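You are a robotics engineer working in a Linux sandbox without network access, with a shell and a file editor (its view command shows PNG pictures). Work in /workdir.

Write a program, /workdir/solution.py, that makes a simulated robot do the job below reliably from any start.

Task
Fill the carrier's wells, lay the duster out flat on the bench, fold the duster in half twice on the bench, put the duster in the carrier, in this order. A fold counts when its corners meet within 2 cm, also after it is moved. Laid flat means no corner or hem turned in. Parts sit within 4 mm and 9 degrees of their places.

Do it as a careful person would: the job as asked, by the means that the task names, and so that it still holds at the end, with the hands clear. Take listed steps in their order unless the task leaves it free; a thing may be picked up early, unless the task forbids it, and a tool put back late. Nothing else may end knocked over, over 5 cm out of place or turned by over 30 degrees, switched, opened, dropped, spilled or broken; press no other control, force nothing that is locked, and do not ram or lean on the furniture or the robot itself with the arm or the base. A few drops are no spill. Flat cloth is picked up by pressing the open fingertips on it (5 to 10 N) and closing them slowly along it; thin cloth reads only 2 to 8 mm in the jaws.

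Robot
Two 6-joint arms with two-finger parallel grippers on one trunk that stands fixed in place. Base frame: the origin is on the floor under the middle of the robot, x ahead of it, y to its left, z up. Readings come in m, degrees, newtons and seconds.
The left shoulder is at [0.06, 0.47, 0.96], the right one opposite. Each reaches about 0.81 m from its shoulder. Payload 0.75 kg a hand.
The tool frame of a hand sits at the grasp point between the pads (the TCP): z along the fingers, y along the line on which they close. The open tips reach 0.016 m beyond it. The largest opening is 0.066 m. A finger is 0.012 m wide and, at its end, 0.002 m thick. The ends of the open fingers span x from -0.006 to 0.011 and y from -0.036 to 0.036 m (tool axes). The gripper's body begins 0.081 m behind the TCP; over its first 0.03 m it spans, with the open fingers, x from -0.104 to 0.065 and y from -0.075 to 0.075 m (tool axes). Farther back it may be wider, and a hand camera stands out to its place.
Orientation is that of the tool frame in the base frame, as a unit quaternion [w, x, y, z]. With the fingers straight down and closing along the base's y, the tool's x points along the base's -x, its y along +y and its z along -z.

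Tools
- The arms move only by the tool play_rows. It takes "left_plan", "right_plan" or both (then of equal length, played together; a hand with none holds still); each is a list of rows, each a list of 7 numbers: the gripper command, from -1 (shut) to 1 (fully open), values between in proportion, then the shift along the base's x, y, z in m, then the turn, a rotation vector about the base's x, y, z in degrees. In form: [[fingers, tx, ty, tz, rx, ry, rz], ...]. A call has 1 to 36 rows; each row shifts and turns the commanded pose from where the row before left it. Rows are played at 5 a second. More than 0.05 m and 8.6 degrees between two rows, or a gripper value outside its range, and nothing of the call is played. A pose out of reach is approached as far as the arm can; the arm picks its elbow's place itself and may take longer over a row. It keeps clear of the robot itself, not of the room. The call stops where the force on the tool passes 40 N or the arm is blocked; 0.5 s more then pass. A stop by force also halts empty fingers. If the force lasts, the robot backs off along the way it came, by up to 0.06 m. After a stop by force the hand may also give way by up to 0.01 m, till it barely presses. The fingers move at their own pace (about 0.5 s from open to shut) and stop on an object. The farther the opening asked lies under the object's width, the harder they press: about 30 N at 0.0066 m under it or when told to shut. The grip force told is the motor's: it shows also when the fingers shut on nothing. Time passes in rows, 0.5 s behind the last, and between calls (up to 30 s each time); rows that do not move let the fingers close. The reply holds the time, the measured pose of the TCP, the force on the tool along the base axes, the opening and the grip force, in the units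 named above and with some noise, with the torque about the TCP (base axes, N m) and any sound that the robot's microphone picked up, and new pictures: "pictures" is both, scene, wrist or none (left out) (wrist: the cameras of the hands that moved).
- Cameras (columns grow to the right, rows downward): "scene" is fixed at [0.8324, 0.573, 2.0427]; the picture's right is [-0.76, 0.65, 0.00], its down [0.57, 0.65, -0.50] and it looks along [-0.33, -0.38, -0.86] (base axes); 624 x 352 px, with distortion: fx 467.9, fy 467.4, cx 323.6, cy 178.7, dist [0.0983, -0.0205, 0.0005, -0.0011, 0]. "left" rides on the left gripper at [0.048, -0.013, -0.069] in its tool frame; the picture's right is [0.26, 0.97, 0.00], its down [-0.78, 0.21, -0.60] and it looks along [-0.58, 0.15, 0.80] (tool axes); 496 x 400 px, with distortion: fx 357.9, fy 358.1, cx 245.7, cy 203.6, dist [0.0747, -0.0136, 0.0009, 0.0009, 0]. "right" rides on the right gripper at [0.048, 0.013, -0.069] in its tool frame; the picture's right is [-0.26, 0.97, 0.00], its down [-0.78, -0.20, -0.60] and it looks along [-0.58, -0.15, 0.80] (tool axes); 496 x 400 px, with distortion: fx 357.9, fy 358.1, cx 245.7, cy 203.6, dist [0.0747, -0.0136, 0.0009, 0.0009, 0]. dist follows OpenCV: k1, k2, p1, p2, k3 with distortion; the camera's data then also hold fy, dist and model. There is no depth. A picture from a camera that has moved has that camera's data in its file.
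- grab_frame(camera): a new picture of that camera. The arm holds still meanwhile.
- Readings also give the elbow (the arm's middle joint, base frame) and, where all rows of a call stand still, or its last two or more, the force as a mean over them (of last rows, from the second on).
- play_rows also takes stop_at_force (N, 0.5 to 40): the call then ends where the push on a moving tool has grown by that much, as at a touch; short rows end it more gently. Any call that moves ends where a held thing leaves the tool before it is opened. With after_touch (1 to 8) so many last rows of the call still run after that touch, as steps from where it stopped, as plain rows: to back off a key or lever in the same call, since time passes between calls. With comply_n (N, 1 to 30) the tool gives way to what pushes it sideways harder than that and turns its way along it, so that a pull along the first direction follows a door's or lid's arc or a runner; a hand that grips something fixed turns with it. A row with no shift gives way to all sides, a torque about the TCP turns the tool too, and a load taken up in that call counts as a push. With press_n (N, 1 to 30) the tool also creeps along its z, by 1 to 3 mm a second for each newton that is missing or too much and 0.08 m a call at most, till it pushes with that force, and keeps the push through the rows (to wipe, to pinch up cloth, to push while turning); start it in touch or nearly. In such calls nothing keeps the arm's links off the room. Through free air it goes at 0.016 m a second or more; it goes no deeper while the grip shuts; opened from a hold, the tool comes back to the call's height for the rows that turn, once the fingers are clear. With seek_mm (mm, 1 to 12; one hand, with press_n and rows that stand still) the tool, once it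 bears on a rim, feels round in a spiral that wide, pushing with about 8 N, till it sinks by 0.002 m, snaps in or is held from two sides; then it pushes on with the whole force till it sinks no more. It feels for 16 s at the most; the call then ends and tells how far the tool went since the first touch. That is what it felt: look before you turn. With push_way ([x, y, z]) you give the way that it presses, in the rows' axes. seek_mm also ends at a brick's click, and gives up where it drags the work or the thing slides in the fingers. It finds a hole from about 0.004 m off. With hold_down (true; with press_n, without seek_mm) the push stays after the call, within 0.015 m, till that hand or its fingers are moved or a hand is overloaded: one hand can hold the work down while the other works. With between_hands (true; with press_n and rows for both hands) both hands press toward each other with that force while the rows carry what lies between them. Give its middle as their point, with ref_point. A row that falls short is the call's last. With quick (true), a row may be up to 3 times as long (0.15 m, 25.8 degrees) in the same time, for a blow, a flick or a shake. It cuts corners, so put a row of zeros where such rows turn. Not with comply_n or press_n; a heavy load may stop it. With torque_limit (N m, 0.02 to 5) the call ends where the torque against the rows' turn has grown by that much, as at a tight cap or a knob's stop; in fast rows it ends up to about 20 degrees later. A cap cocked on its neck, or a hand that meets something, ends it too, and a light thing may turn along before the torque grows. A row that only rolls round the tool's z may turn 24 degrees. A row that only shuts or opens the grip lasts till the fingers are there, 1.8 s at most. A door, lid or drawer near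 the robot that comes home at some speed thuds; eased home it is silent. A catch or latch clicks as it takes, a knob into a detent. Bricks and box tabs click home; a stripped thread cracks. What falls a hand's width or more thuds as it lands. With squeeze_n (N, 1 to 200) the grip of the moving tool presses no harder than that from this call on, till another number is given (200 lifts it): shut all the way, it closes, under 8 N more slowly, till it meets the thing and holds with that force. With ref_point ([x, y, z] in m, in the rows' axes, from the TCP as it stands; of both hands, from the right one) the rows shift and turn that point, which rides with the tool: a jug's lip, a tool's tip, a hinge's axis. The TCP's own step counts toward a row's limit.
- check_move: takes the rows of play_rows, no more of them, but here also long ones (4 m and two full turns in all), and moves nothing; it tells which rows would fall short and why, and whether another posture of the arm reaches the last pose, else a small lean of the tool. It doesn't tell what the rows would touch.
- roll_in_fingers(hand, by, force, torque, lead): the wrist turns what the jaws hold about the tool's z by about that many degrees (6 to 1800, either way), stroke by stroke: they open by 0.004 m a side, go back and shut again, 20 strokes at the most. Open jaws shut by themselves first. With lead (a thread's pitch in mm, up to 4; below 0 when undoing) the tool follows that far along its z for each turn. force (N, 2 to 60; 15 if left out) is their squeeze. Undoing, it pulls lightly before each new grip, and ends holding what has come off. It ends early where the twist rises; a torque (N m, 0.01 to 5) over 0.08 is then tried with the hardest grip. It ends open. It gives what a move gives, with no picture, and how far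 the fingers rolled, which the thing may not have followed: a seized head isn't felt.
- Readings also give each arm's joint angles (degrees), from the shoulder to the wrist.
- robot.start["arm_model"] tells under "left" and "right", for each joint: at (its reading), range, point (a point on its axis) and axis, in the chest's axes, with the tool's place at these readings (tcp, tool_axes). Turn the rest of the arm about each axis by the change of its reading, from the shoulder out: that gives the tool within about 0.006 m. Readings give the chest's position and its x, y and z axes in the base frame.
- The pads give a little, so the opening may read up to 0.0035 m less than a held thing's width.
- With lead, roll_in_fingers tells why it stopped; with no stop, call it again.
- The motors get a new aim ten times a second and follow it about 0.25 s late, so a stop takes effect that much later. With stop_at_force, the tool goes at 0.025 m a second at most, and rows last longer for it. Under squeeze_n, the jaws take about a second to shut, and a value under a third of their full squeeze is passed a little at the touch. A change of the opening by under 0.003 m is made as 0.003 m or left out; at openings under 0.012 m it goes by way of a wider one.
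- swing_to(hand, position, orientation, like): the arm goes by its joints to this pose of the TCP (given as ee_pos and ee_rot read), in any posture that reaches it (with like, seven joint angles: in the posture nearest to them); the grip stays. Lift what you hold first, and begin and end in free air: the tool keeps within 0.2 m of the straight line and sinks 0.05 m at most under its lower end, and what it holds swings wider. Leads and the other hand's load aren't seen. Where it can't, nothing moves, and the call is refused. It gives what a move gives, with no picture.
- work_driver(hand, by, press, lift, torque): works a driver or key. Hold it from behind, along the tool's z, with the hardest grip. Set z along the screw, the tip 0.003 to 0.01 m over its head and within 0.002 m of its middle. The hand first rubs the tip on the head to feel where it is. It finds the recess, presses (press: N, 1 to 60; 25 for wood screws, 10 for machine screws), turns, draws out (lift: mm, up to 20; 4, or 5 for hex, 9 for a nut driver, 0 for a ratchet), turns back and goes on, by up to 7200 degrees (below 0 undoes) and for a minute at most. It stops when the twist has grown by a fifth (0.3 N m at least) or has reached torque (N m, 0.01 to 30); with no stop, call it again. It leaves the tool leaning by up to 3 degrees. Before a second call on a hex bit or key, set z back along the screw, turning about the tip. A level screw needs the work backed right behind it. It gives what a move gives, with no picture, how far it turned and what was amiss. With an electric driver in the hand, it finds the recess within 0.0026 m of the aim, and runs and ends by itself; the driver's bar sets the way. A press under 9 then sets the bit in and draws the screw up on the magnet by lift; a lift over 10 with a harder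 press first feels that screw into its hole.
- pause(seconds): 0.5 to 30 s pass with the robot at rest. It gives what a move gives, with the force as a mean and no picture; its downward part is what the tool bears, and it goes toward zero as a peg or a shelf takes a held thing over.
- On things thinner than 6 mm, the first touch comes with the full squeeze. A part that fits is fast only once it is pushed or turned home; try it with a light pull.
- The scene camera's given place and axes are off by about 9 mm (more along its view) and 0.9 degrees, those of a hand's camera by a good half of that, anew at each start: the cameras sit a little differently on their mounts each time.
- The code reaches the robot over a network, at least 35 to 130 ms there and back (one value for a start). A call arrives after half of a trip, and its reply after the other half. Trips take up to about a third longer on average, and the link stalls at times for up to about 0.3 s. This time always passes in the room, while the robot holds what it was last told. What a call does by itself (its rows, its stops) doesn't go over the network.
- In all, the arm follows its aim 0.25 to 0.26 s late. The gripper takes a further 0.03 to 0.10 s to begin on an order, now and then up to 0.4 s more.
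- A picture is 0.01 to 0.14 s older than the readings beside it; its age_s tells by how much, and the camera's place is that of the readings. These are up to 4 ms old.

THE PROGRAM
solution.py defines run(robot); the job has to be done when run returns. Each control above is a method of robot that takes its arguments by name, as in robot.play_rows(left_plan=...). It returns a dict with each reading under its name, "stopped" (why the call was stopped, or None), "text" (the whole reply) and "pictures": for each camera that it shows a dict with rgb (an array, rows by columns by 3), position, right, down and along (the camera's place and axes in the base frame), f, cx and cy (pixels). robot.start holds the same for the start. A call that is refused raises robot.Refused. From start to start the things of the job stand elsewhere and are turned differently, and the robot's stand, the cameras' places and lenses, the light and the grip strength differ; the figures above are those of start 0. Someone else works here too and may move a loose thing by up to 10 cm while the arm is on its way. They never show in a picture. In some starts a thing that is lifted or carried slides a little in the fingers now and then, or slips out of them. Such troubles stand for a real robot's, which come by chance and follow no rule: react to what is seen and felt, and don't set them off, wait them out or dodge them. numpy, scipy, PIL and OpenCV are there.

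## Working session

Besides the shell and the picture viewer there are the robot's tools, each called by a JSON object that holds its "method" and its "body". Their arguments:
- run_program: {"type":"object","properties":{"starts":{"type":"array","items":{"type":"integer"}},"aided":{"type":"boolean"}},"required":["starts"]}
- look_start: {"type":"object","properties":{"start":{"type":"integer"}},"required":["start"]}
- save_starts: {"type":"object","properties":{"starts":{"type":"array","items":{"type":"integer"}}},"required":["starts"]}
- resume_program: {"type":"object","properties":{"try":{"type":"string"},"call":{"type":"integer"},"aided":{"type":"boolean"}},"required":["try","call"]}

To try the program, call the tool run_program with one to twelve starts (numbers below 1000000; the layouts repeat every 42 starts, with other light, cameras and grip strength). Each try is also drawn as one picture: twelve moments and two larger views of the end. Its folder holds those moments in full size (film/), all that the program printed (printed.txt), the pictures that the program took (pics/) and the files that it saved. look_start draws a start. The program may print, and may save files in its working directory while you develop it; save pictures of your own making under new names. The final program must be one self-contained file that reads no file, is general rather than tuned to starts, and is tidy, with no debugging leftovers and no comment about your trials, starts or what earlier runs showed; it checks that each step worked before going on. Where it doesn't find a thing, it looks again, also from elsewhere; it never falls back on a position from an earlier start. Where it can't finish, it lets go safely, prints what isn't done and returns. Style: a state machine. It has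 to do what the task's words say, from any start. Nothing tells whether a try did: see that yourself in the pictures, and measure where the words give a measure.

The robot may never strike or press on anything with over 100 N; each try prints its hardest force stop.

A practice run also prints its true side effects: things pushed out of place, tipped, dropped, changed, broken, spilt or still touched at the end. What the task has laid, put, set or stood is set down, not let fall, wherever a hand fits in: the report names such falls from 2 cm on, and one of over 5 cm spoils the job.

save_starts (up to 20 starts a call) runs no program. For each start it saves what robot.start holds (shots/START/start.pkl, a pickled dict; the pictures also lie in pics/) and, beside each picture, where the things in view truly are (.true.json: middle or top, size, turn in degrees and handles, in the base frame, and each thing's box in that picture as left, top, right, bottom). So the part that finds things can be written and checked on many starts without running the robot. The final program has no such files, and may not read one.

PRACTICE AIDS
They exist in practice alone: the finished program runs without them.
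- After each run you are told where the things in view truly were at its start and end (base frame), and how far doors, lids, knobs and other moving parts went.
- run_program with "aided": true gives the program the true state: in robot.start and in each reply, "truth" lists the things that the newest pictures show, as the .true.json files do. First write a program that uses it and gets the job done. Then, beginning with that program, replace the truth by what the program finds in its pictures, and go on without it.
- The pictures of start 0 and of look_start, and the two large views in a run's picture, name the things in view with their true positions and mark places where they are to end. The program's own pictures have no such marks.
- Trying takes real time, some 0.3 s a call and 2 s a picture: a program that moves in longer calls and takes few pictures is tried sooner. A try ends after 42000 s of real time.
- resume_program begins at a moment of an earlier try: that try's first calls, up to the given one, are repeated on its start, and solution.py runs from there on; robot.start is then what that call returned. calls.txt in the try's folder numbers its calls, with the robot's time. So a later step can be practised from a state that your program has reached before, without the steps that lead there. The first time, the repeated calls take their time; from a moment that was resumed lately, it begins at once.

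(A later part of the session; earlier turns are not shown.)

```bash
cd /workdir/dev; cat g_job.py; cat devjob.py; cat x_pack.py
```

```text
from e_cloth import *


# ---------------------------------------------------------------- the state machine

class Job:
    """Each state is a method that does one step, checks it and returns the next state."""

    patience = 24       # visits to one state

    def __init__(self, robot):
        self.rig = Rig(robot)
        self.calibration = Calibration(self.rig)
        self.parts = make_parts()
        self.waiting = list(self.parts)
        self.held = self.goals = None       # the carried part in the tool frame, and where it may go
        self.outline = self.expected = None     # the duster as last seen, and where to look for it next
        self.folds = None       # as last seen, since it lay flat; None: it has to be laid out
        self.holds = {}         # the hands that hold it
        self.marks = []         # places where a tip is less (or more) likely to be worth taking
        self.setbacks = collections.Counter()

    @property
    def carrier(self):
        return self.calibration.carrier

    def run(self, state):
        visits = collections.Counter()
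        while state is not None and visits[state] < self.patience:
            visits[state] += 1
            try:
                state = state()
            except Setback as setback:
                print(f"{state.__name__}: {setback}")
                state = self.recover(state)

    def recover(self, state):
        let_go(self.rig)
        if self.holds:
            self.put_duster_down()
        self.setbacks[state] += 1
        if self.setbacks[state] > 5:
            return None
        return self.find_parts if self.waiting else self.inspect_duster

    def get_ready(self):
        rig = self.rig
        park(rig, rig.left, rig.right)
        guess = guess_carrier(rig)
        for arm, angles in ((rig.right, RIGHT_ANGLES), (rig.left, LEFT_ANGLES)):
            calibrate_fingers(rig, self.calibration, arm)
            calibrate_arm(rig, self.calibration, arm, guess, angles)
            park(rig, arm)
        return self.find_parts

    # -------- the wells

    def solids(self, part, margin=0.0):
        return carrier_solids(self.carrier) + [solid(other, margin if other in self.waiting else margin / 2)
                                               for other in self.parts if other is not part and other.frame is not None]

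    def find_parts(self):
        """Look over the bench round the carrier until every loose part has been seen."""
        scores = dict.fromkeys(self.waiting, SURE)
        spots = [part.middle for part in self.waiting[:1] if part.frame is not None] + list(apply(self.carrier, [
            (0.2, 0.11, 0.03), (0.2, 0.0, 0.03), (0.2, -0.11, 0.03), (0.04, 0.07, 0), (0.02, -0.11, 0), (0.2, 0.22, 0),
            (0.3, 0.1, 0), (0.3, -0.1, 0), (0.2, -0.24, 0), (0.0, -0.25, 0), (-0.06, 0.07, 0), (0.02, 0.26, 0)]))
        for number, spot in enumerate(spots):
            view, maps = look_down(self.rig, self.rig.right, spot, 0.34, -0.7 * self.rig.right.toward(spot))
            for part in self.waiting:
                if scores[part] < 0.68:
                    scores[part] = part.find(view, maps, scores[part], part.handled or number > 2)
            if min(scores.values()) > (0.55 if number < 5 else SURE):
                break
        for part in self.waiting:
            if scores[part] == SURE:
                part.frame = None
        self.waiting.sort(key=lambda part: part.frame is None)
        return self.take_part

    def take_part(self):
        rig, arm, part = self.rig, self.rig.right, self.waiting[0]
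        if part.frame is None:
            raise Setback(f"the {part.name} is not found")
        view, maps = look_down(rig, arm, part.middle, 0.21, -0.5 * arm.toward(part.middle))
        score = part.find(view, maps, SURE)
        if score == SURE:
            raise Setback(f"the {part.name} is no longer where it was seen")
        well, part.handled = well_frame(self.carrier, part.name), True
        if length(apply(part.frame, UP * part.height) - apply(well, UP * part.height)) < 0.008:
            return self.check_part
        print(part.name, 'score %.2f' % score, part.frame[:3, 3], part.frame[:3, 2], part.fallen)  # DEV
        hold, self.goals = plan_move(arm, part, self.carrier, self.solids(part, 0.003))
        if hold is None:
            self.waiting.append(self.waiting.pop(0))
            raise Setback(f"there is no room to take the {part.name}")
        grasp(rig, arm, part, hold)
        self.held = in_fingers(rig, arm, part, inverse(hold))
        return self.place_part

    def place_part(self):
        """Stand the part in its well or, where the grip does not allow that, in the compartment to take it anew."""
        rig, arm, part = self.rig, self.rig.right, self.waiting[0]
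        aside = apply(self.carrier, COMPARTMENT)
        for goals in (self.goals, standing_aside(self.carrier, True), [part.frame]):
            _, goal = cheapest(arm, part, goals, inverse(self.held), SPARE / 2, self.solids(part))
            if goal is not None:
                way_ = plan_carry(arm, part, self.held, goal @ inverse(self.held), self.solids(part, 0.012), aside)
                for leg in (way_[0], way_[1:], shifted(goal @ inverse(self.held), UP * 0.038)):
                    rig.move({arm: leg}, speed=0.1)
                    still_held(arm, part)
                self.held = in_fingers(rig, arm, part, self.held)
                if set_down(rig, arm, part, self.held, goal):
                    part.frame, part.fallen = goal, bool(goal[2, 2] < 0.5)
                    return self.check_part if length(gap(goal, well_frame(self.carrier, part.name))[3:]) < 0.005 else self.take_part
        raise Setback(f"the {part.name} cannot be set down")

    def check_part(self):
        part = self.waiting[0]
        spot = 0.6 * part.middle + 0.4 * apply(self.carrier, WELLS_MIDDLE)
        for yaw in (0, 30):
            view, maps = look_down(self.rig, self.rig.right, spot, 0.26, yaw - 0.7 * self.rig.right.toward(spot))
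            follow_carrier(self.calibration, view)
            if seated(part, view, maps, well_frame(self.carrier, part.name)):
                self.waiting.pop(0)
                return self.take_part if self.waiting else self.inspect_duster
        raise Setback(f"the {part.name} is not seen in its well")

    # -------- the duster

    def put_duster_down(self):
        """The hands that may still hold the duster lay it down: where it was taken if that is near, else in the open."""
        rig, holds = self.rig, self.holds
        if all(arm.tip[2] < BENCH + 0.15 for arm in holds):
            tools = {arm: hold.tool if length(gap(arm.tool, hold.tool)[3:]) < 0.12 else arm.tool for arm, hold in holds.items()}
            rig.move({arm: shifted(tool, UP * (0.012 - clearance(apply(tool, hand_points(GAPE)), self.solids(None))))
                      for arm, tool in tools.items()}, speed=0.1)
            release(rig, holds)
        elif len(holds) == 1:
            trail_out(rig, holds, next(iter(holds)), apply(self.carrier, HAND_OVER + (0.04, 0.08, 0)))
        else:
            swing_out(rig, holds, lane(self.carrier, 0.275, -0.01), min(length(rig.left.tip - rig.right.tip), 0.3))

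    def inspect_duster(self):
        """See how the duster lies, and go on with the step that it is ready for."""
        self.outline = find_duster(self.rig, self.carrier, self.expected)
        self.expected, folds = self.outline.middle, self.outline.folds()
        draw(self.rig, self.outline, str(folds))  # DEV
        self.folds = folds if not folds or self.folds is not None and folds <= self.folds + 1 else None
        checkpoint(self)  # DEV
        return {None: self.open_duster, 0: self.fold_first, 1: self.fold_second, 2: self.stow_duster}[self.folds]

    def open_duster(self):
        rig, carrier, solids = self.rig, self.carrier, self.solids(None)
        cost, first, second, pulled = choose_tips(rig, self.outline, carrier, self.marks, solids)
        spot = apply(carrier, HAND_OVER)
        if cost > 11:
            self.expected = spot + (0.04, 0.08, 0)
            fetch(rig, self.holds, self.outline, self.expected, solids)
            self.marks = []
            return self.inspect_duster
        self.marks += [(first.point, 0.7), (second.point, 0.7)]
        if pulled is first:
            pull_corner(rig, self.holds, first, second.point, spot, rig.right.toward(spot), solids)
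            self.expected, self.marks = (self.expected + spot) / 2, [(spot, -1.5)]
        elif pulled is second:
            pull_corner(rig, self.holds, second, first.point, first.point + 0.28 * way(70), -110, solids)
            self.marks = [(first.point + 0.28 * way(70), -1.5)]
        else:
            frame = lane(carrier, 0.275, -0.01)
            take_hem(rig, self.holds, first, second, solids)
            span, near = hang_up(rig, self.holds, frame), np.cross(first.inward + second.inward, second.point - first.point)[2] > 0
            self.expected = apply(frame, (SIDE / 2, SIDE / 2, 0))
            self.marks = [(apply(frame, (0 if near else SIDE, y, 0)), 1.5) for y in (0.01, span + 0.02)]
            if near:
                swing_out(rig, self.holds, frame, span)
            else:
                draw_over_edge(rig, self.holds, frame, span, carrier)
                lay_away(rig, self.holds, frame, span, solids)
        return self.inspect_duster

    def fold_first(self):
        rig, corners, solids = self.rig, self.outline.corners(), self.solids(None)
        first, second = (min(self.outline.tips(), key=lambda tip: length(tip.point - corner)) for corner in corners[[0, 3]])
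        take_hem(rig, self.holds, first, second, solids)
        frame = lane(self.carrier, 0.3, 0.035)
        self.expected = apply(frame, (SIDE / 4, SIDE / 2, 0))
        fold_square(rig, self.holds, frame, self.carrier)
        return self.inspect_duster

    def fold_second(self):
        fold_strip(self.rig, self.holds, self.outline.corners(), 0.42, self.solids(None))
        return self.inspect_duster

    def stow_duster(self):
        rig, corners, solids = self.rig, self.outline.corners(), self.solids(None)
        crease, inward = corners[:2].mean(0), np.cross(UP, unit(corners[1] - corners[0]))
        stack(rig, 'packet')  # DEV
        if over_hem(rig.right, crease, inward, solids, 20, WIDE) is None:
            draw_closer(rig, self.holds, crease, inward, self.carrier, solids)
            return self.inspect_duster
        park(rig, rig.left)
        stow_packet(rig, self.holds, crease, inward, self.carrier, solids)
        o = survey(rig, rig.right, apply(self.carrier, COMPARTMENT)); draw(rig, o, 'in%s' % o.folds()); print('IN', (apply(inverse(self.carrier), o.corners()) - COMPARTMENT)[:, :2].ravel())  # DEV
        return None
from devutil import *
from g_job import *
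hook_outline(Outline)
START=os.getcwd().split('start')[-1]
def resumed(name,robot):
    job=Job.__new__(Job); got=load(name,robot)
    if isinstance(got[1],dict): job.rig=got[0]; job.__dict__.update(got[1])
    else:
        job.rig,job.calibration=got[:2]; job.parts=make_parts(); job.waiting=[]
        for p in job.parts: p.frame=well_frame(job.carrier,p.name); p.fallen=False; p.handled=True
    for k,v in DEFAULTS().items(): job.__dict__.setdefault(k,v)
    job.setbacks=collections.Counter(); numbered(job.rig.robot); return job
def DEFAULTS(): return dict(holds={},folds=None,outline=None,expected=None,marks=[],held=None,goals=None)
def keep(job,name): save(name+'_'+START,job.rig,{k:v for k,v in job.__dict__.items() if k not in('rig','setbacks')})
Arm.balance=np.ones(3,np.float32)
def shot(rig,arm,name): cv2.imwrite('g%s.png'%name,np.uint8(np.clip(rig.look(arm).rgb[...,::-1],0,255)))
def tilt(T,axis,deg): return holding(turn(axis*np.radians(deg))@T[:3,:3],apply(T,TIP))
def variant():
    k=int(open('/workdir/ck/variant').read()); open('/workdir/ck/variant','w').write(str(k+1)); return k
def tcorners(rig):
    return np.array(truth_of(rig.robot.grab_frame(camera='scene'))['duster']['own_corners'])

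def checkpoint(job):
    rig=job.rig; rob=rig.robot; rep=rig.reply; rig.robot=None; rig.reply={k:v for k,v in rep.items() if k!='pictures'}
    d={k:v for k,v in job.__dict__.items() if k not in('rig','setbacks')}; job.calibration.sightings=[]
    os.makedirs('ck',exist_ok=True); pickle.dump((rig,d),__import__('gzip').open('ck/%d.pkl.gz'%rob.n,'wb',1)); rig.robot=rob; rig.reply=rep
    print('STATE folds',job.folds,'t=%.0f'%rep['time'])
builtins.checkpoint=checkpoint
def again(run,call,robot):
    """the job as it was after an inspection; returns it and its next state"""
    job=Job.__new__(Job); job.rig,d=pickle.load(__import__('gzip').open('/workdir/runs/%s/ck/%d.pkl.gz'%(run,call))); job.__dict__.update(d)
    for k,v in DEFAULTS().items(): job.__dict__.setdefault(k,v)
    job.rig.robot=Proxy(robot,call); job.setbacks=collections.Counter(); numbered(job.rig.robot)
    return job,{None:job.open_duster,0:job.fold_first,1:job.fold_second,2:job.stow_duster}[job.folds]

def watch_pinches(job):
    """a picture after every closing"""
    real=job.rig.robot._r
    class W:
        def __getattr__(s,n): return getattr(real,n)
        def play_rows(s,**k):
            side='left' if 'left_plan' in k else 'right'; closing='press_n' in k and k[side+'_plan'][-1][0]<-0.99
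            r=real.play_rows(**k,**({'pictures':'wrist'} if closing else {}))
            if closing: cv2.imwrite('g%03dshut_%.0f.png'%(job.rig.robot.n,r[side+'_gripper_width']*1e4),np.uint8(r['pictures'][side]['rgb'][70:370,100:400,::-1]))
            return r
    job.rig.robot._r=W()

def trace_legs(job,split=True):
    import e_cloth
    real=e_cloth.carry
    def carry(rig,goals,speed=0.2):
        n=len(next(iter(goals.values())))
        for g in ([{a:t[i:i+1] for a,t in goals.items()} for i in range(n)] if split else [goals]):
            real(rig,g,speed); c=tcorners(rig)
            print('LEG',*[((a.tip-UP*BENCH)*1e3).round().astype(int) for a in goals],'|',*((c-UP*BENCH)*1e3).round().astype(int))
    e_cloth.carry=carry

def guarded(f):
    def run(robot):
        quiet()
        try: f(robot)
        except Exception:
            import traceback; print('CRASH',' | '.join(l.strip() for l in traceback.format_exc().split('\n')[-9:] if '^^' not in l and l.strip())[-420:],file=sys.__stdout__)
    return run
from x_fold import *
def rel(rig,say,arm):
    c=tcorners(rig); print(say,'w %.1f'%(arm.width*1e3),((arm.tip-UP*BENCH)*1e3).round(),((c[3]-UP*BENCH)*1e3).round(),'rel',*((c[:3]-c[3])*1e3).round().astype(int))
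def trial(job,k,arm,tl=0,follow=1.0,force=7,bite=0.028,gape=0.04,share=0.5):
    rig=job.rig; q=job.outline.corners(); inward=np.cross(UP,unit(q[1]-q[0])); p=q[0]+share*(q[1]-q[0])+getattr(job,'moved',0)
    crease=close_look(rig,arm,p).edge(p,inward)
    tool=over_hem(arm,crease+(bite-gape/2-(BITE-GAPE/2))*inward,inward,job.solids(None),20,tl); closing=unit(at_height(tool[:3,1],0))
    press_on(rig,arm,tool,gape,force); print('TRIAL',k,tl,follow,force,bite,gape,'lean %.0f yaw %.0f'%(np.degrees(np.arccos(-tool[2,2])),bearing(closing)-bearing(inward)),crease); rel(rig,' pressed',arm)
    widths=np.r_[np.arange(gape-0.005,0.006,-0.005),0,0]; steps=-follow*np.diff(np.r_[gape,np.maximum(widths,0.004)])/2
    rig.take(rig.robot.play_rows(**{arm.side+'_plan':[[float(order(w)),*map(float,s*closing),0,0,0] for w,s in zip(widths,steps)]},press_n=force,push_way=DOWN)); arm.grip=-1.0
    rel(rig,' shut',arm); shot(rig,arm,'%02da'%k); T=arm.tool; yaw=yaw_of(arm); tip=at_height(arm.tip,BENCH)
    rig.move({arm:[aloft(arm,tip+UP*z-d*inward,yaw) for z,d in ((0.03,0),(0.09,0.01))]},speed=0.08); rel(rig,' up',arm); shot(rig,arm,'%02db'%k)
    rig.move({arm:[aloft(arm,tip+UP*z-0.04*inward,yaw,20,bearing(inward)) for z in (0.05,0.016)]},speed=0.08); job.moved=getattr(job,'moved',0)-0.04*inward
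    release(rig,{arm:Hold(T,outward=-90)}); rel(rig,' off',arm)
def pinned(job,k,pin=0.042,deep=0.022,back=0.004,lean=50,opening=0.04,share=0.5,wide=0.05,force=6):
    rig=job.rig; L,arm=rig.arms; q=job.outline.corners(); inward=np.cross(UP,unit(q[1]-q[0])); p=q[0]+share*(q[1]-q[0])+getattr(job,'moved',0)
    crease=close_look(rig,arm,p).edge(p,inward); print('TRIAL',k,pin,deep,back,crease)
    rot=hand(bearing(inward)-90,lean,bearing(inward))
    def at(inset,height,width=opening): return holding(rot,crease+inset*inward+UP*height,lower_finger(rot,width))
    rig.move({arm:at(-0.06,0.06)},grips={arm:order(opening)})
    press_on(rig,L,holding(hand(bearing(-inward),44),crease+pin*inward),wide,force); rel(rig,' pinned',L)
    rig.move({arm:[at(-0.015,0.03),at(-0.015,0.009)]},speed=0.08); rig.play({arm:[None]*6},press_n=3,push_way=DOWN)
    height=apply(arm.tool,lower_finger(rot,opening))[2]-BENCH
    rig.move({arm:at(deep,height)},speed=0.04); rel(rig,' under',arm); shot(rig,arm,'%02da'%k); print(L.force,arm.force,(apply(arm.tool,lower_finger(rot,opening))-crease)*1e3)
    widths=np.r_[np.arange(opening-0.007,0.006,-0.007),0,0]
    rig.play({arm:[at(deep-back*np.clip((0.025-w)/0.015,0,1),height+0.001,max(w,0.006)) for w in widths]},{arm:order(widths)}); rel(rig,' shut',arm); shot(rig,arm,'%02db'%k)
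    rig.move({L:shifted(L.tool,UP*0.03+0.01*inward)},speed=0.08); rig.move({L:backed(L.tool,0.1)}); park(rig,L); rel(rig,' free',arm)
    job.holds[arm]=Hold(arm.tool,wrap(bearing(inward)-yaw_of(arm)))
    rig.move({arm:shifted(arm.tool,UP*0.02-0.01*inward)},speed=0.06); rel(rig,' up',arm)
def near_take(job,follow,gape=0.056,side=0.06,tl=3,lean=30,k=0):
    rig=job.rig; L,R=rig.arms; q=job.outline.corners(); X=unit(q[1]-q[0]); Y=np.cross(UP,X); stack(rig,'start')
    p=close_look(rig,L,q[3]-side*Y).edge(q[3]-side*Y,X); yaw=bearing(-Y)
    def at(x,z,back=tl): return holding(turn(np.cross(X,UP)*np.radians(back))@hand(yaw,lean),p+x*X+UP*z)
    pinch(rig,L,at(gape/2-0.008,0),X,gape,follow); stack(rig,'pinched'); snap(rig,L,'a')
    rig.move({L:[at(0.07,0.08),at(0.14,0.15),at(0.18,0.18)]},speed=0.08); stack(rig,'hang'); rig.robot.pause(seconds=1.0)
    rig.move({L:[at(0.18,0.135),at(0.14,0.08),at(0.09,0.04,10),at(0.072,0.016,15)]},speed=0.08); stack(rig,'low'); print('w',L.width)
    rig.set_grip(L,GAPE); rig.move({L:[at(0.06,0.016,-8),at(0.02,0.016,-8),at(0.02,0.1,0)]},speed=0.08); stack(rig,'off')
def crease_take(job,follow,gape=0.06,tl=3,share=0.5):
    rig=job.rig; L,R=rig.arms; q=job.outline.corners(); X=unit(q[1]-q[0]); Y=np.cross(UP,X); stack(rig,'start'); p=q[0]+share*(q[1]-q[0])
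    p=close_look(rig,L,p).edge(p,Y); yaw=bearing(X)
    def at(y,z,back=tl): return aloft(L,p+y*Y+UP*z,yaw,back,bearing(Y))
    pinch(rig,L,at(gape/2-0.008,0),Y,gape,follow); stack(rig,'pinched'); snap(rig,L,'a'); b=gape-0.01
    rig.move({L:[at(b-0.02,0.06),at(b-0.03,0.07)]},speed=0.08); stack(rig,'up')
    rig.move({L:[at(b-0.045,0.016)]},speed=0.08); print('w',L.width)
    rig.set_grip(L,GAPE); rig.move({L:[at(b-0.055,0.022,-8),at(b-0.09,0.025,-15),at(b-0.09,0.1,-15)]},speed=0.08); stack(rig,'off')
def rock_take(job,arm,dh,cap,lean,gape=0.06,follow=1.0,ch=0,drag=0.035,force=7):
    rig=job.rig; Y=job.Y; c0=tcorners(rig)
    p=close_look(rig,arm,job.p).edge(job.p,Y); yaw=bearing(Y)-90+ch; C=way(yaw+90); inner=p+(gape-0.008)*C
    def at(w,shift=np.zeros(3)):
        rot=turn(np.cross(C,UP)*min(np.arcsin(min(dh/w,1)),np.radians(cap)))@hand(yaw,lean)
        return holding(rot,inner+shift+(follow-1)*(gape-w)/2*C,TIP+np.array([0,w/2,0]))
    press_on(rig,arm,shifted(at(gape),UP*dh),gape,force)
    widths=np.r_[np.arange(gape-0.005,0.006,-0.005),0,0]; T=[at(max(w,0.006)) for w in np.r_[gape,widths]]
    rows=[[float(v) for v in (order(w),*gap(a,b)[3:],*np.degrees(gap(a,b)[:3]))] for w,a,b in zip(widths,T,T[1:])]
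    rig.take(rig.robot.play_rows(**{arm.side+'_plan':rows},press_n=force,push_way=DOWN)); arm.grip=-1.0; c1=tcorners(rig)
    rig.move({arm:at(0.006,UP*0.05)},speed=0.08); snap(rig,arm,'a'); w=arm.width
    rig.move({arm:[at(0.006,UP*0.06-(drag-0.01)*Y),at(0.006,UP*0.018-(drag+0.005)*Y)]},speed=0.08)
    rig.set_grip(arm,GAPE); rig.move({arm:[at(0.006,UP*z-(drag+d)*Y) for z,d in ((0.025,0.015),(0.035,0.04),(0.1,0.04))]},speed=0.08); c2=tcorners(rig)
    job.p=p-drag*Y; d=lambda a,b:(((b-a)@Y)[[3,0,1,2]]*1e3).round().astype(int)
    print('ROCK',dh,cap,lean,gape,follow,ch,'w %.1f'%(w*1e3),'shut',d(c0,c1),'all',d(c0,c2))
def rock_setup(job):
    q=job.outline.corners(); job.Y=np.cross(UP,unit(q[1]-q[0])); job.p=q[:2].mean(0); park(job.rig,job.rig.left)
```

```bash
cd /workdir/dev; sed -n 323,420p e_cloth.py; cat x_fold.py | head -40
```

```text
        if not near:
            draw(rig, outline, 'lost')  # DEV
            raise Setback("the duster's corner is no longer where it was seen")
        tip = outline.sharpened(min(near, key=lambda seen: length(seen.point - tip.point) + seen.angle / 2000))
        tool, inward, along = over_corner(arm, tip, other, solids)
        draw(rig, outline, 'tip', [] if tool is None else apply(tool, [TIP + [0, s * GAPE / 2, 0] for s in (1, -1)]))  # DEV
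        if pinch(rig, arm, tool, inward):
            yaw = yaw_of(arm)
            holds[arm] = Hold(arm.tool, bearing(along) - yaw, bearing(-inward) - yaw, 0.024 + 0.004 * (inward @ along))
            return
    raise Setback("the fingers got no hold of the duster")


def carry(rig, goals, speed=0.2):
    """Take the hands that hold the duster through their poses (with no speed, one a row), and see that it came along."""
    if any(tool is None for tools in goals.values() for tool in tools):
        raise Setback("a place is out of reach")
    widths = {arm: arm.width for arm in goals}
    if speed is None:
        rig.play(goals, quick=True)
    else:
        rig.move(goals, speed)
    for arm, tools in goals.items():
        note(rig, 'carried', arm, tools[-1])  # DEV
        if arm.width < HELD <= widths[arm]:
            raise Setback("the duster slipped out of the fingers")
        if length(gap(arm.tool, tools[-1])[3:]) > 0.04:
            raise Setback("a hand that carries the duster was held up")


def release(rig, holds):
    """Open the fingers that hold the cloth, stroke its hem outward with the inner ones and lift them off."""
    rig.play({arm: [None] * 3 for arm in holds}, dict.fromkeys(holds, order(GAPE)))
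    strokes = {}
    for arm, hold in holds.items():
        outward = yaw_of(arm) + hold.outward
        tools = [aloft(arm, arm.tip + out * way(outward) - UP * down, yaw_of(arm), lean, outward) for out, down, lean in STROKE]
        strokes[arm] = [arm.tool if tool is None else tool for tool in tools]
    rig.move(strokes, speed=0.08)
    rig.move({arm: clear_of_bench(arm) for arm in holds}, grips=dict.fromkeys(holds, 1.0))
    holds.clear()


STROKE = ((0.012, 0.002, 8), (0.045, 0.003, 8))


# ---------------------------------------------------------------- laying the duster out

HAND_OVER = np.array([0.04, 0.27, 0.0])     # a spot beside the carrier that both hands reach


def lane(carrier, *least):
    """A frame for the work left of the carrier, its origin where the duster's near right corner is to lie."""
    frame = holding(spin(min(bearing(carrier[:3, 0]), 0.0)), apply(carrier, (0.215, 0.225, 0)), np.array([SIDE, 0, 0]))
    return shifted(frame, frame[:3, :2] @ np.maximum(least - frame[:2, 3], 0))


def choose_tips(rig, outline, carrier, marks, solids):
    """The tips most like the ends of one hem, for the right hand and the left, and which to pull into reach first."""
    def doubt(tip):
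        return (abs(tip.angle - 88) / 15 + min(outline.roughness(tip), 40) / 12
                + sum(weight for point, weight in marks if length(tip.point - point) < 0.055))

    def taking(arm, tip, other, *more):
        return over_corner(arm, tip, other.point, solids + list(more))[0]

    tips = [tip for tip in outline.tips() if apply(inverse(carrier), tip.point)[0] > -0.142]
    doubts, choices = [doubt(tip) for tip in tips], []
    for (first, one), (second, two) in itertools.permutations(zip(tips, doubts), 2):
        across = second.point - first.point
        cost = (one + two + 40 * outline.bulge(first, second) + 0.5 * (1 - unit(across)[1])
                + max(3 * (SIDE - length(across)), 40 * (length(across) - SIDE - 0.01)))
        right = taking(rig.right, first, second)
        if right is not None and across[1] > 0.08 and taking(rig.left, second, first, hand_solid(right)) is not None:
            choices.append((cost, first, second, None))
        elif length(first.point - apply(carrier, HAND_OVER)) > 0.07 and taking(rig.left, first, second) is not None:
            choices.append((cost + 1.0, first, second, first))
        elif right is not None and taking(rig.left, second, first) is not None:
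            choices.append((cost + 1.0, first, second, second))
    for c in sorted(choices, key=lambda choice: choice[0])[:3]: print('   CHOICE %.1f: %d %d pull %s' % (c[0], c[1].angle, c[2].angle, c[3] and int(c[3].angle)))  # DEV
    return min(choices, key=lambda choice: choice[0], default=(np.inf, None, None, None))


def pull_corner(rig, holds, tip, other, goal, hem, solids):
    """Pull a tip low over the bench to a goal, and leave its hem pointing along a bearing."""
    arm = rig.left
    take_corner(rig, holds, arm, tip, other, solids)
    points = at_height(goal + 0.3 * (arm.tip - goal), BENCH + 0.03), at_height(goal, BENCH + 0.011)
    carry(rig, {arm: [aloft(arm, point, hem - holds[arm].hem) for point in points]})
    release(rig, holds)


def fetch(rig, holds, outline, goal, solids):
    """Take the duster by a bunch from its middle, wherever it lies, and trail it out round a goal."""
    spots = outline.grid.points(BENCH)[::5, ::5][outline.mask[::5, ::5]]
    for spot, arm in itertools.product(spots[np.argsort(-outline.depth(spots))], rig.arms):
        tool = aloft(arm, spot, arm.toward(spot))
        if tool is not None and has_room(tool, OPENING, solids):
from devjob import *
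import e_cloth
def leg(rig,say):
    c=tcorners(rig); print(say,*[((a.tip-UP*BENCH)*1e3).round().astype(int) for a in (rig.right,rig.left)],'w',round(rig.right.width*1e3,1),round(rig.left.width*1e3,1),'|',*((c-UP*BENCH)*1e3).round().astype(int))
def take_p(job,arm,tip,other,lip,gape,side):
    rig=job.rig; o=close_look(rig,arm,tip.point+0.02*tip.inward); tip=min(o.tips(),key=lambda t:length(t.point-tip.point))
    b=unit(other-tip.point); a=np.cross(b,UP); a*=np.sign(a@tip.inward)
    p=tip.point+((o.edge(tip.point+side*b,a)-tip.point)@a+lip+gape/2)*a; p=o.edge(p,b)+side*b
    T=easiest(arm,[holding(hand(bearing(b),lean),p) for lean in range(0,46,5)])
    press_on(rig,arm,T,gape,7); widths=np.r_[np.arange(gape-0.005,0.006,-0.005),0,0]
    rig.play({arm:[None]*len(widths)},{arm:order(widths)},press_n=7,push_way=DOWN)
    rig.move({arm:shifted(arm.tool,UP*0.025+a*gape/2)},speed=0.08); leg(rig,'TAKEN')
    job.holds[arm]=Hold(arm.tool,wrap(bearing(b)-yaw_of(arm)))
def fold_p(job,lip=0.012,gape=0.044,side=0.015,slack=0.02,force=4):
    rig,holds=job.rig,job.holds; o=job.outline; q=o.corners(); L,R=rig.arms
    a,b=[min(o.tips(),key=lambda t:length(t.point-q[i])) for i in (0,3)]
    park(rig,L); take_p(job,R,a,b.point,lip,gape,side); take_p(job,L,b,a.point,lip,gape,side)
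    frame=lane(job.carrier,0.3,0.01); full=SIDE-2*side; span=full-slack; ahead=frame[:3,0]; depth=lip+gape
    carry(rig,{arm:[backed(arm.tool,0.08)] for arm in holds})
    before=apply(inverse(frame)@job.carrier,[(-0.185,0.25,0),(-0.185,0.55,0)])[:,0].min()
    carry_hem(rig,holds,frame,span,[(before,0.34),(before,0.25)]); leg(rig,'hang')
    carry_hem(rig,holds,frame,span,[(-0.02,0.235),(0.08,0.19),(0.165,0.14)],speed=0.15)
    carry_hem(rig,holds,frame,span,[(0.21,0.14)],speed=0.06); leg(rig,'drag')
    carry_hem(rig,holds,frame,span,[(0.175,0.12),(0.125,0.105),(0.085,0.075)],speed=0.1)
    middle=0.016+span/2; hems=[lower_hem(rig,arm,apply(frame,(0,middle-s*0.11,0)),ahead) for arm,s in ((R,1),(L,-1))]
    skew=(hems[0]-hems[1])/0.22; lower=frame@pose(turn(UP*skew),(np.mean(hems),middle-skew*SIDE/2,0)); ahead=lower[:3,0]
    def at(arm,s,x,apart,z): return easiest(arm,[holding(hand(bearing(s*lower[:3,1]),lean),apply(lower,(x,-s*apart/2,z))) for lean in range(0,46,5)])
    carry(rig,{arm:[at(arm,s,*l) for l in ((depth+0.002,span,0.045),(depth-0.004,full,0.025),(depth,full,0.012))] for arm,s in ((R,1),(L,-1))},speed=0.06); leg(rig,'low')
    rig.play({arm:[None]*6 for arm in holds},press_n=force,push_way=DOWN); leg(rig,'pressed'); shot(rig,L,'0L'); shot(rig,R,'0R')
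    widths=np.linspace(0.009,gape,8); steps=np.diff(np.r_[-0.002,widths])/2
    rows=[[float(order(w)),*map(float,-d*ahead),0,0,0] for w,d in zip(widths,steps)]
    rig.take(rig.robot.play_rows(left_plan=rows,right_plan=rows,press_n=force,push_way=DOWN)); L.grip=R.grip=float(order(gape)); leg(rig,'spread'); shot(rig,L,'1L'); shot(rig,R,'1R')
    rig.move({arm:clear_of_bench(arm) for arm in holds}); holds.clear(); leg(rig,'off')
    job.expected=apply(frame,(SIDE/4,SIDE/2,0)); job.folds=0; return job.inspect_duster()
def take_b(job,arm,tip,other,e,tl=3.0,follow=0.7):
    rig=job.rig
    for k in range(3):
        o=close_look(rig,arm,tip.point+0.02*tip.inward); tip=min(o.tips(),key=lambda t:length(t.point-tip.point))
        b=unit(other-tip.point); a=np.cross(b,UP); a*=np.sign(a@tip.inward)
        p=o.edge(tip.point+0.025*b,a)+e*a; p=o.edge(p+0.006*a,b)-0.006*a
```

```bash
cd /workdir/dev; grep -n "^class \|^def \|^    def " a_core.py d_setup.py c_parts.py | cut -c1-150; sed -n '/^class Rig/,/^class Calibration/p' a_core.py
```

```text
a_core.py:16:class Setback(Exception):
a_core.py:22:def turn(vector):
a_core.py:27:def turn_of(matrix):
a_core.py:32:def spin(degrees):
a_core.py:36:def pose(rotation=None, position=(0, 0, 0)):
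a_core.py:44:def shifted(frame, shift):
a_core.py:48:def nudged(frame, step):
a_core.py:53:def gap(frame, goal):
a_core.py:58:def apply(frame, points):
a_core.py:62:def inverse(frame):
a_core.py:66:def length(vector):
a_core.py:70:def unit(vector):
a_core.py:74:def bearing(vector):
a_core.py:78:def way(degrees):
a_core.py:82:def wrap(degrees, period=360):
a_core.py:86:def at_height(point, height):
a_core.py:90:def hand(yaw, lean=0.0, toward=None):
a_core.py:96:def holding(rotation, point, local=TIP):
a_core.py:101:def between(first, last, count):
a_core.py:106:def soften(errors, scale):
a_core.py:113:class View:
a_core.py:116:    def __init__(self, picture):
a_core.py:128:    def eye(self):
a_core.py:131:    def pixels(self, points, camera=None):
a_core.py:140:    def rays(self, pixels):
a_core.py:146:    def on_level(self, pixels, height):
a_core.py:150:    def sees(self, pixels):
a_core.py:156:def sample(image, pixels):
a_core.py:160:def blur(image, sigma):
a_core.py:164:def peaks(scores):
a_core.py:171:class Grid:
a_core.py:174:    def __init__(self, low, high, step):
a_core.py:178:    def points(self, height):
a_core.py:182:    def place(self, cells):
a_core.py:185:    def cells(self, points):
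a_core.py:188:    def unwarp(self, view, image, height):
a_core.py:197:def finger_corners(width):
a_core.py:202:def finger_edges(width):
a_core.py:211:def hide_fingers(view, width):
a_core.py:222:def find_fingertips(view, mount, width):
a_core.py:228:    def outline(step):
a_core.py:279:def carrier_at(x, y, yaw):
a_core.py:283:def well_ring(name):
a_core.py:298:def ring_colour(view, name):
a_core.py:302:def search_carrier(view, low, high, yaws):
a_core.py:333:def fit_rings(view, carrier, spans=(0.008, 0.004, 0.002, 0.0015), trust=(0.1, 0.05)):
a_core.py:374:def order(width):
a_core.py:379:class Arm:
a_core.py:388:    def __init__(self, side, start):
a_core.py:408:    def read(self, reply):
a_core.py:415:    def chain(self, joints):
a_core.py:425:    def solve(self, tool, joints):
a_core.py:435:    def true_joints(self, joints, errors):
a_core.py:438:    def tool_at(self, joints, errors=None):
a_core.py:443:    def joints_for(self, tool, near):
a_core.py:449:    def tool(self):
a_core.py:453:    def tip(self):
a_core.py:456:    def camera_at(self, view, errors=None):
a_core.py:461:    def toward(self, point):
a_core.py:464:    def stretch(self, tool):
a_core.py:468:    def allows(self, joints):
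a_core.py:474:    def posture(self, tool):
a_core.py:483:    def reaches(self, tool):
a_core.py:486:    def route(self, first, goal):
a_core.py:498:    def aiming(self, rotation, point, distance, spot=(0.0, -0.1)):
a_core.py:503:    def friction(self):
a_core.py:508:    def rows(self, tools, grips, quick=False):
a_core.py:524:    def catch_up(self, before, aim, slack):
a_core.py:531:class Rig:
a_core.py:534:    def __init__(self, robot):
a_core.py:540:    def other(self, arm):
a_core.py:543:    def take(self, reply):
a_core.py:551:    def play(self, paths, grips=None, **options):
a_core.py:570:    def move(self, goals, speed=0.15, **options):
a_core.py:589:    def settle(self, goals, within=0.001, tries=5):
a_core.py:598:    def set_grip(self, arm, width, **options):
a_core.py:601:    def look(self, arm):
a_core.py:610:    def look_scene(self):
a_core.py:614:class Calibration:
a_core.py:617:    def __init__(self, rig):
a_core.py:623:    def carrier(self):
a_core.py:626:    def add_fingertips(self, arm, view):
a_core.py:633:    def add_rings(self, arm, view, low, high, yaws):
a_core.py:648:    def solve(self):
d_setup.py:6:def park(rig, *arms):
d_setup.py:19:def viewpoint(arm, point, distance, yaw=0.0, lean=0.0, sway=0.0, floor=BENCH + 0.15, spot=(0.0, -0.1)):
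d_setup.py:32:def calibrate_fingers(rig, calibration, arm):
d_setup.py:45:def guess_carrier(rig):
d_setup.py:59:def calibrate_arm(rig, calibration, arm, carrier, angles):
c_parts.py:11:def hand_points(opening):
c_parts.py:22:def solid(part, margin=0.0):
c_parts.py:28:def carrier_solids(carrier):
c_parts.py:35:def clearance(points, solids):
c_parts.py:44:def backed(tool, distance):
c_parts.py:48:def hovering(tool):
c_parts.py:54:def width_in(part, hold):
c_parts.py:58:def alike(part, frame):
c_parts.py:63:def well_frame(carrier, name):
c_parts.py:67:def standing_aside(carrier, anywhere):
c_parts.py:73:def lying_aside(carrier, part):
c_parts.py:83:def top_holds(part):
c_parts.py:93:def side_holds(part):
c_parts.py:104:def cheapest(arm, part, frames, hold, spare, solids):
c_parts.py:121:def plan_hold(arm, part, start, holds, goals, solids):
c_parts.py:134:def plan_move(arm, part, carrier, solids):
c_parts.py:155:def plan_carry(arm, part, held, last, solids, detour):
c_parts.py:176:def rise(rig, arm):
c_parts.py:182:def look_down(rig, arm, point, distance, yaw=0.0):
c_parts.py:191:def let_go(rig):
c_parts.py:199:def grasp(rig, arm, part, hold):
c_parts.py:222:def still_held(arm, part):
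c_parts.py:227:def in_fingers(rig, arm, part, held):
c_parts.py:243:def set_down(rig, arm, part, held, goal):
c_parts.py:269:def seated(part, view, maps, well):
c_parts.py:281:def follow_carrier(calibration, view):
class Rig:
    """Both arms and the cameras, in true coordinates."""

    def __init__(self, robot):
        self.robot = robot
        self.left, self.right = Arm("left", robot.start), Arm("right", robot.start)
        self.arms = [self.left, self.right]
        self.reply = robot.start

    def other(self, arm):
        return self.left if arm is self.right else self.right

    def take(self, reply):
        self.reply = reply
        if "left the tool" in (reply["stopped"] or ""):
            self.reply = dict(reply, stopped="slipped")
            reply = self.robot.pause(seconds=1.5)       # the empty fingers shut meanwhile
        for arm in self.arms:
            arm.read(reply)

    def play(self, paths, grips=None, **options):
        """Play poses (None: stand still) row by row. Returns why it was stopped, or None."""
        count = max(map(len, paths.values()))
        for first in range(0, count, 36):
            plans, aims = {}, {}
            for arm, path in paths.items():
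                tools = (list(path) + [None] * count)[:count][first:first + 36]
                orders = np.broadcast_to((grips or {}).get(arm, arm.grip), count)[first:first + 36]
                plans[arm.side + "_plan"], aims[arm] = arm.rows(tools, orders, "quick" in options)
                arm.grip = float(orders[-1])
            self.take(self.robot.play_rows(**plans, **options))
            for arm, aim in aims.items():
                arm.catch_up(*aim)
                if "measured one" in (self.reply["stopped"] or "") or self.reply["stopped"] == "slipped":
                    arm.slack = np.zeros(6)
            if self.reply["stopped"] or "out of reach" in self.reply["text"]:
                return self.reply["stopped"] or "out of reach"
        return None

    def move(self, goals, speed=0.15, **options):
        """Take each arm along straight lines through its poses, all in step."""
        goals = {arm: way_ if isinstance(way_, list) else [way_] for arm, way_ in goals.items()}
        paths, joints = {arm: [] for arm in goals}, {arm: arm.joints for arm in goals}
        for leg in zip(*goals.values()):
            routes = {arm: arm.route(joints[arm], goal) for arm, goal in zip(goals, leg)}
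            count = 1
            for arm, route in routes.items():
                tools = [arm.tool_at(j) for j in route]
                steps = np.array([gap(a, b) for a, b in zip(tools, tools[1:])])
                need = np.maximum(length(steps[:, 3:]) / min(speed / 5, 0.042), length(steps[:, :3]) / np.radians(7))
                count = max(count, int(np.ceil(need.max() * len(need))))
            for arm, route in routes.items():
                shares = np.arange(1, count + 1) / count * (len(route) - 1)
                along = np.array([np.interp(shares, np.arange(len(route)), column) for column in route.T]).T
                paths[arm] += [arm.tool_at(j) for j in along]
                joints[arm] = route[-1]
        return self.play(paths, **options)

    def settle(self, goals, within=0.001, tries=5):
        """Correct what friction and sag have left."""
        for _ in range(tries):
            misses = [gap(arm.tool, goal) for arm, goal in goals.items()]
            if all(length(m[3:]) < within and length(m[:3]) < within * 8 for m in misses):
                return
            if self.play({arm: [goal, None] for arm, goal in goals.items()}):
                return

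    def set_grip(self, arm, width, **options):
        self.play({arm: [None] * 3}, {arm: order(width)}, **options)

    def look(self, arm):
        reply = self.robot.play_rows(**{arm.side + "_plan": [[arm.grip, 0, 0, 0, 0, 0, 0]]}, pictures="wrist")
        self.take(reply)
        view = View(reply["pictures"][arm.side])
        view.rgb, view.joints, view.tool = view.rgb * arm.balance, arm.joints, arm.tool
        view.pose = arm.camera_at(view)
        hide_fingers(view, arm.width)
        return view

    def look_scene(self):
        return View(self.robot.grab_frame(camera="scene")["pictures"]["scene"])


class Calibration:
```

```bash
cd /workdir/dev; sed -n 283,323p e_cloth.py; cat devutil.py; cat shown.sh; cat sol_cloth.py; sed -n 6,18p d_setup.py; sed -n 9,52p c_parts.py
```

```text
    return over_hem(arm, tip.point + 0.018 * along, across, solids), across, along


def press_on(rig, arm, tool, opening, force):
    """Bring the open fingertips down to a pose and press them on what lies there."""
    if tool is None:
        raise Setback("a place on the duster is out of reach")
    rig.move({arm: [shifted(tool, UP * 0.08), shifted(tool, UP * 0.045)]}, grips={arm: order(opening)}, squeeze_n=200)
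    rig.move({arm: shifted(tool, UP * 0.025)}, speed=0.08)
    rig.move({arm: shifted(tool, UP * 0.009)}, speed=0.06)
    if length(gap(arm.tool, shifted(tool, UP * 0.009))[3:]) > 0.012:
        raise Setback("the hand did not get to the duster")
    rig.play({arm: [None] * 6}, press_n=force, push_way=DOWN)


def pinch(rig, arm, tool, inward, opening=GAPE, follow=0.7):
    """Gather the cloth between the pressed fingertips, the hand following the inner one, and lift it; or let it be."""
    press_on(rig, arm, tool, opening, 7)
    closing = unit(at_height(tool[:3, 1], 0)) * np.sign(tool[:3, 1] @ inward)
    widths = np.r_[np.arange(opening - 0.005, 0.006, -0.005), 0, 0]
    steps = -follow * np.diff(np.r_[opening, np.maximum(widths, 0.004)]) / 2
    rows = [[float(order(width)), *map(float, step * closing), 0, 0, 0] for width, step in zip(widths, steps)]
    rig.take(rig.robot.play_rows(**{arm.side + "_plan": rows}, press_n=7, push_way=DOWN))
    arm.grip = -1.0
    if rig.reply["stopped"]:
        rig.set_grip(arm, 0)
    rig.move({arm: shifted(arm.tool, UP * 0.025)}, speed=0.08)
    note(rig, 'PINCH', arm)  # DEV
    if arm.width >= HELD + 0.0003:
        return True
    rig.move({arm: shifted(tool, UP * 0.012 + 0.012 * closing)}, speed=0.08)
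    release(rig, {arm: Hold(tool, outward=bearing(-closing) - yaw_of(arm))})
    return False


def take_corner(rig, holds, arm, tip, other, solids):
    """Look at a tip closely and pinch it by the hem that runs toward another point."""
    for _ in range(3):
        outline = close_look(rig, arm, tip.point + 0.02 * tip.inward)
        near = [seen for seen in outline.tips() if length(seen.point - tip.point) < 0.05]
        if not near:
import sys, pickle, time, os, copy
from a_core import *
np.set_printoptions(precision=4,suppress=True,linewidth=200)
def quiet():
    sys.stdout=open('log.txt','w',buffering=1)
def truth_of(reply):
    return {t['name']:t for t in reply.get('truth',[])}
def pack(view):
    v=copy.copy(view); v.rgb=view.rgb.astype(np.uint8); return v
def unpack(v):
    v.rgb=v.rgb.astype(np.float32); return v
class Proxy:
    """counts calls; logs them"""
    def __init__(self,robot,n=0):
        self._r=robot; self.n=n; self.start=robot.start; self.Refused=robot.Refused; self.last=None; self.verbose=False
    def __getattr__(self,name):
        if name.startswith('_'): raise AttributeError(name)
        f=getattr(self._r,name)
        def g(**k):
            self.n+=1
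            r=f(**k); self.last=r
            if self.verbose or r.get('stopped'): print('   STOP',str(r.get('stopped'))[11:90])
            if 'out of reach' in r.get('text',''): print('   #%d'%self.n,[l for l in r['text'].split('\n') if 'out of reach' in l])
            return r
        return g
def save(name,rig,*more):
    rob=rig.robot; rig.robot=None; rep=rig.reply; rig.reply={k:v for k,v in rep.items() if k!='pictures'}
    os.makedirs('/workdir/ck',exist_ok=True)
    pickle.dump((rob.n,os.path.basename(os.getcwd()),rig,more),open('/workdir/ck/%s.pkl'%name,'wb'))
    rig.robot=rob; rig.reply=rep
    print('CHECKPOINT',name,'try',os.path.basename(os.getcwd()),'call',rob.n,file=sys.__stdout__); print('CHECKPOINT',name,rob.n)
def load(name,robot):
    n,_,rig,more=pickle.load(open('/workdir/ck/%s.pkl'%name,'rb'))
    rig.robot=Proxy(robot,n)
    return (rig,)+more
def duster(rig,say=''):
    r=rig.robot.grab_frame(camera='scene'); d=truth_of(r).get('duster')
    if d: print(say,'#%d'%rig.robot.n,'open',d['lies_open'],'top',d['top_z'],'own',d['own_corners'],{k:v for k,v in d.items() if k not in('name','centre','corners','top_z','own_corners','lies_open','box')})
    return d

_look=Rig.look
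def look(self,arm):
    v=_look(self,arm); os.makedirs('views',exist_ok=True); w=copy.copy(v); w.rgb=cv2.imencode('.png',np.uint8(np.clip(v.rgb,0,255)))[1]; w.clear=np.packbits(v.clear)
    w.width=arm.width; w.truth=truth_of(self.reply)
    pickle.dump(w,open('views/%03d_%s.pkl'%(self.robot.n,arm.side[0]),'wb')); return v
Rig.look=look
def getview(f):
    v=pickle.load(open(f,'rb')); v.rgb=cv2.imdecode(v.rgb,1).astype(np.float32); v.clear=np.unpackbits(v.clear).reshape(v.rgb.shape[:2])>0; return v
import builtins
_print=builtins.print
def numbered(proxy):
    builtins.print=lambda *a,**k:_print('%3d'%proxy.n,*a,**k)

def note(rig,say,arm,goal=None):
    T=arm.tool
    print('  ',say,arm.side[0],'t=%.0f'%rig.reply['time'],'tip',arm.tip.round(3),'lean %.0f'%np.degrees(np.arccos(-T[2,2])),'str %.2f'%arm.stretch(T),'F',arm.force,'w %.1f'%(arm.width*1e3),'' if goal is None else 'miss %s'%(gap(T,goal)[3:]*1e3).round(),(rig.reply['stopped'] or '')[:60])
def true_duster(rig):
    d=truth_of(rig.reply).get('duster')
    return (np.array(d['own_corners']),d) if d else (None,None)
def draw(rig,o,name,marks=(),size=None):
    big=o.grid.shape[0]>300; size=size or (480 if big else 300)
    im=np.ascontiguousarray(o.rgb[...,::-1]); lo=np.zeros(2)
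    if big and o.area>0:
        m=o.grid.cells(o.middle).astype(int); h=int(0.24/o.grid.step); lo=np.maximum(m-h,0); im=im[lo[0]:lo[0]+2*h,lo[1]:lo[1]+2*h]
    k=size/im.shape[0]; im=cv2.resize(im,None,fx=k,fy=k,interpolation=cv2.INTER_CUBIC)
    im=np.ascontiguousarray(im[::-1,::-1]); H=np.array(im.shape[:2])
    P=lambda p:tuple(int(v) for v in (H-(o.grid.cells(p)-lo+0.5)*k)[::-1])
    for t in o.tips(): cv2.line(im,P(t.point),P(t.point+t.inward*0.012),(255,0,0),1); cv2.putText(im,'%d/%.0f'%(t.angle,min(o.roughness(t),99)),P(t.point-t.inward*0.012),0,0.4,(255,0,0),1)
    c,d=true_duster(rig)
    if c is not None:
        for i,q in enumerate(c): cv2.circle(im,P(q),3,(0,0,255),1); cv2.putText(im,str(i),P(q-0.004),0,0.4,(0,0,255),1)
        if big: print('   TRUE open',d['lies_open'],'top',d['top_z'],'pairs(01 12 23 30 02 13)',np.round([length(c[i]-c[j])*1e3 for i,j in ((0,1),(1,2),(2,3),(3,0),(0,2),(1,3))]),'z',((c[:,2]-BENCH)*1e3).round())
    for q in marks: cv2.drawMarker(im,P(q),(0,160,0),0,8)

    cv2.imwrite('%s_%04d_%s.png'%('top' if big else 'near',rig.robot.n,name),im)
    if big:
        os.makedirs('outl',exist_ok=True); pickle.dump((o.grid.low,o.grid.step,np.float16(o.colour),np.float16(o.creases),np.packbits(o.known),c,d),__import__('gzip').open('outl/%04d_%s.pkl.gz'%(rig.robot.n,name),'wb',1))
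builtins.note=note; builtins.draw=draw
def hook_outline(Outline):
    _add=Outline.add
    def add(self,view):
        f,seen=self.grid.unwarp(view,view.rgb,self.height)
        if not hasattr(self,'rgb'): self.rgb=np.zeros(self.grid.shape+(3,),np.uint8)
        m=seen&~self.known; self.rgb[m]=np.clip(f[m],0,255)
        return _add(self,view)
    Outline.add=add

def stack(rig,say):
    d=truth_of(rig.robot.grab_frame(camera='scene')).get('duster')
    if d:
        c=np.array(d['own_corners']); low=np.argsort(c[:,2])
        print('STACK',say,'max %.0f'%(length(c[:,None]-c).max()*1e3),'xy %.0f'%(length((c[:,None]-c)[...,:2]).max()*1e3),((c[3]-UP*BENCH)*1e3).round().astype(int),'rel',*((c[:3]-c[3])*1e3).round().astype(int))
builtins.stack=stack

def snap(rig,arm,name): cv2.imwrite('g%04d%s.png'%(rig.robot.n,name),np.uint8(np.clip(rig.look(arm).rgb[...,::-1],0,255)))
builtins.snap=snap
#!/bin/bash
# usage: shown.sh n cols scale globs...   (the n newest runs)
cd /workdir; n=$1; c=$2; s=$3; shift 3; f=""
for d in $(ls -dtr runs/*_start* | tail -$n); do echo "== $d"; cut -c1-${W:-200} $d/log.txt | grep -E "${P:-.}" | tail -${N:-40}
for g in "$@"; do case $g in last:*) IFS=: read _ k p <<<"$g"; f="$f $(ls $d/pics/*$p.png 2>/dev/null | tail -$k)";; first:*) IFS=: read _ j k p <<<"$g"; f="$f $(ls $d/pics/*$p.png 2>/dev/null | tail -n +$j | head -$k)";; *) f="$f $(ls $d/$g 2>/dev/null)";; esac; done; done
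if [ -n "${f// /}" ]; then python3 dev/mp.py $c $s $f; else python3 -c "import cv2,numpy as np; cv2.imwrite('/workdir/dev/v.png',np.zeros((8,8,3),np.uint8))"; fi
import sys; sys.path.insert(0,'/workdir/dev')
from devjob import *
def run(robot):
    quiet(); job=resumed({'0':'filledb_0'}.get(START,'filled_'+START),robot); job.patience=7; job.run(job.inspect_duster)
def park(rig, *arms):
    """Take the hands up, then back beside the shoulders."""
    goals = {}
    for arm in arms:
        side = np.sign(arm.shoulder[1])
        rest = pose(hand(10 * side), (arm.shoulder[0] + 0.27, arm.shoulder[1] + 0.06 * side, BENCH + 0.27))
        lifted = shifted(arm.tool, UP * max(0.0, BENCH + 0.2 - arm.tool[2, 3]))
        while arm.stretch(lifted) > 0.97:
            lifted = shifted(lifted, -0.01 * way(arm.toward(lifted[:3, 3])))
        goals[arm] = [lifted, rest]
    rig.move(goals, speed=0.2)




def hand_points(opening):
    """Points on the fingers, the camera and the front of the gripper's body, in the tool frame."""
    fingers = [(x, side * y, TIP[2] - back) for back in np.arange(0, 0.1, 0.008) for side in (1, -1)
               for x in np.linspace(-0.004 - 0.313 * back, 0.01 + 0.222 * back, 4)
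               for y in np.linspace(opening / 2, opening / 2 + 0.003 + 0.37 * back, 3)]
    body = [(x, y, -0.081) for x in np.linspace(-0.104, 0.065, 12) for y in np.linspace(-0.075, 0.075, 11)
            if abs(x) < 0.05 or abs(y) < 0.035]
    camera = [(x, y, -0.066) for x in (0.035, 0.05, 0.065) for y in (-0.03, -0.015, 0, 0.015, 0.03)]
    return np.array(fingers + body + camera)


def solid(part, margin=0.0):
    """An obstacle: the frame of its foot, its half sizes and the radius by which its plan is rounded."""
    half = part.points.max(0) * ([0, 0, 0.5] if part.round else [1, 1, 0.5]) + UP * margin / 4
    return part.frame, half, part.radius * part.round + margin


def carrier_solids(carrier):
    """The deck and the walls with their handles."""
    boxes = (((0, -0.112), (0.112, 0.068, DECK / 2)), ((0.11, 0), (0.003, 0.18, 0.016)),
             ((-0.11, 0), (0.003, 0.18, 0.016)), ((0, 0.188), (0.112, 0.013, 0.017)), ((0, -0.188), (0.112, 0.013, 0.017)))
    return [(carrier @ pose(position=(x, y, 0)), np.array(half), 0.0) for (x, y), half in boxes]


def clearance(points, solids):
    least = points[:, 2].min() - BENCH
    for frame, half, radius in solids:
        beyond = abs(apply(inverse(frame), points) - UP * half[2]) - half
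        sideways = length(np.maximum(beyond[:, :2], 0)) + np.minimum(beyond[:, :2].max(1), 0) - radius
        least = min(least, np.maximum(sideways, beyond[:, 2]).min())
    return least


def backed(tool, distance):
    return shifted(tool, -distance * tool[:3, 2])


def hovering(tool):
    """The pose from which the hand goes in: back along its fingers and above everything."""
    tool = backed(tool, 0.07)
    return shifted(tool, UP * max(0.0, OVER_PARTS - apply(tool, hand_points(OPENING))[:, 2].min()))
```

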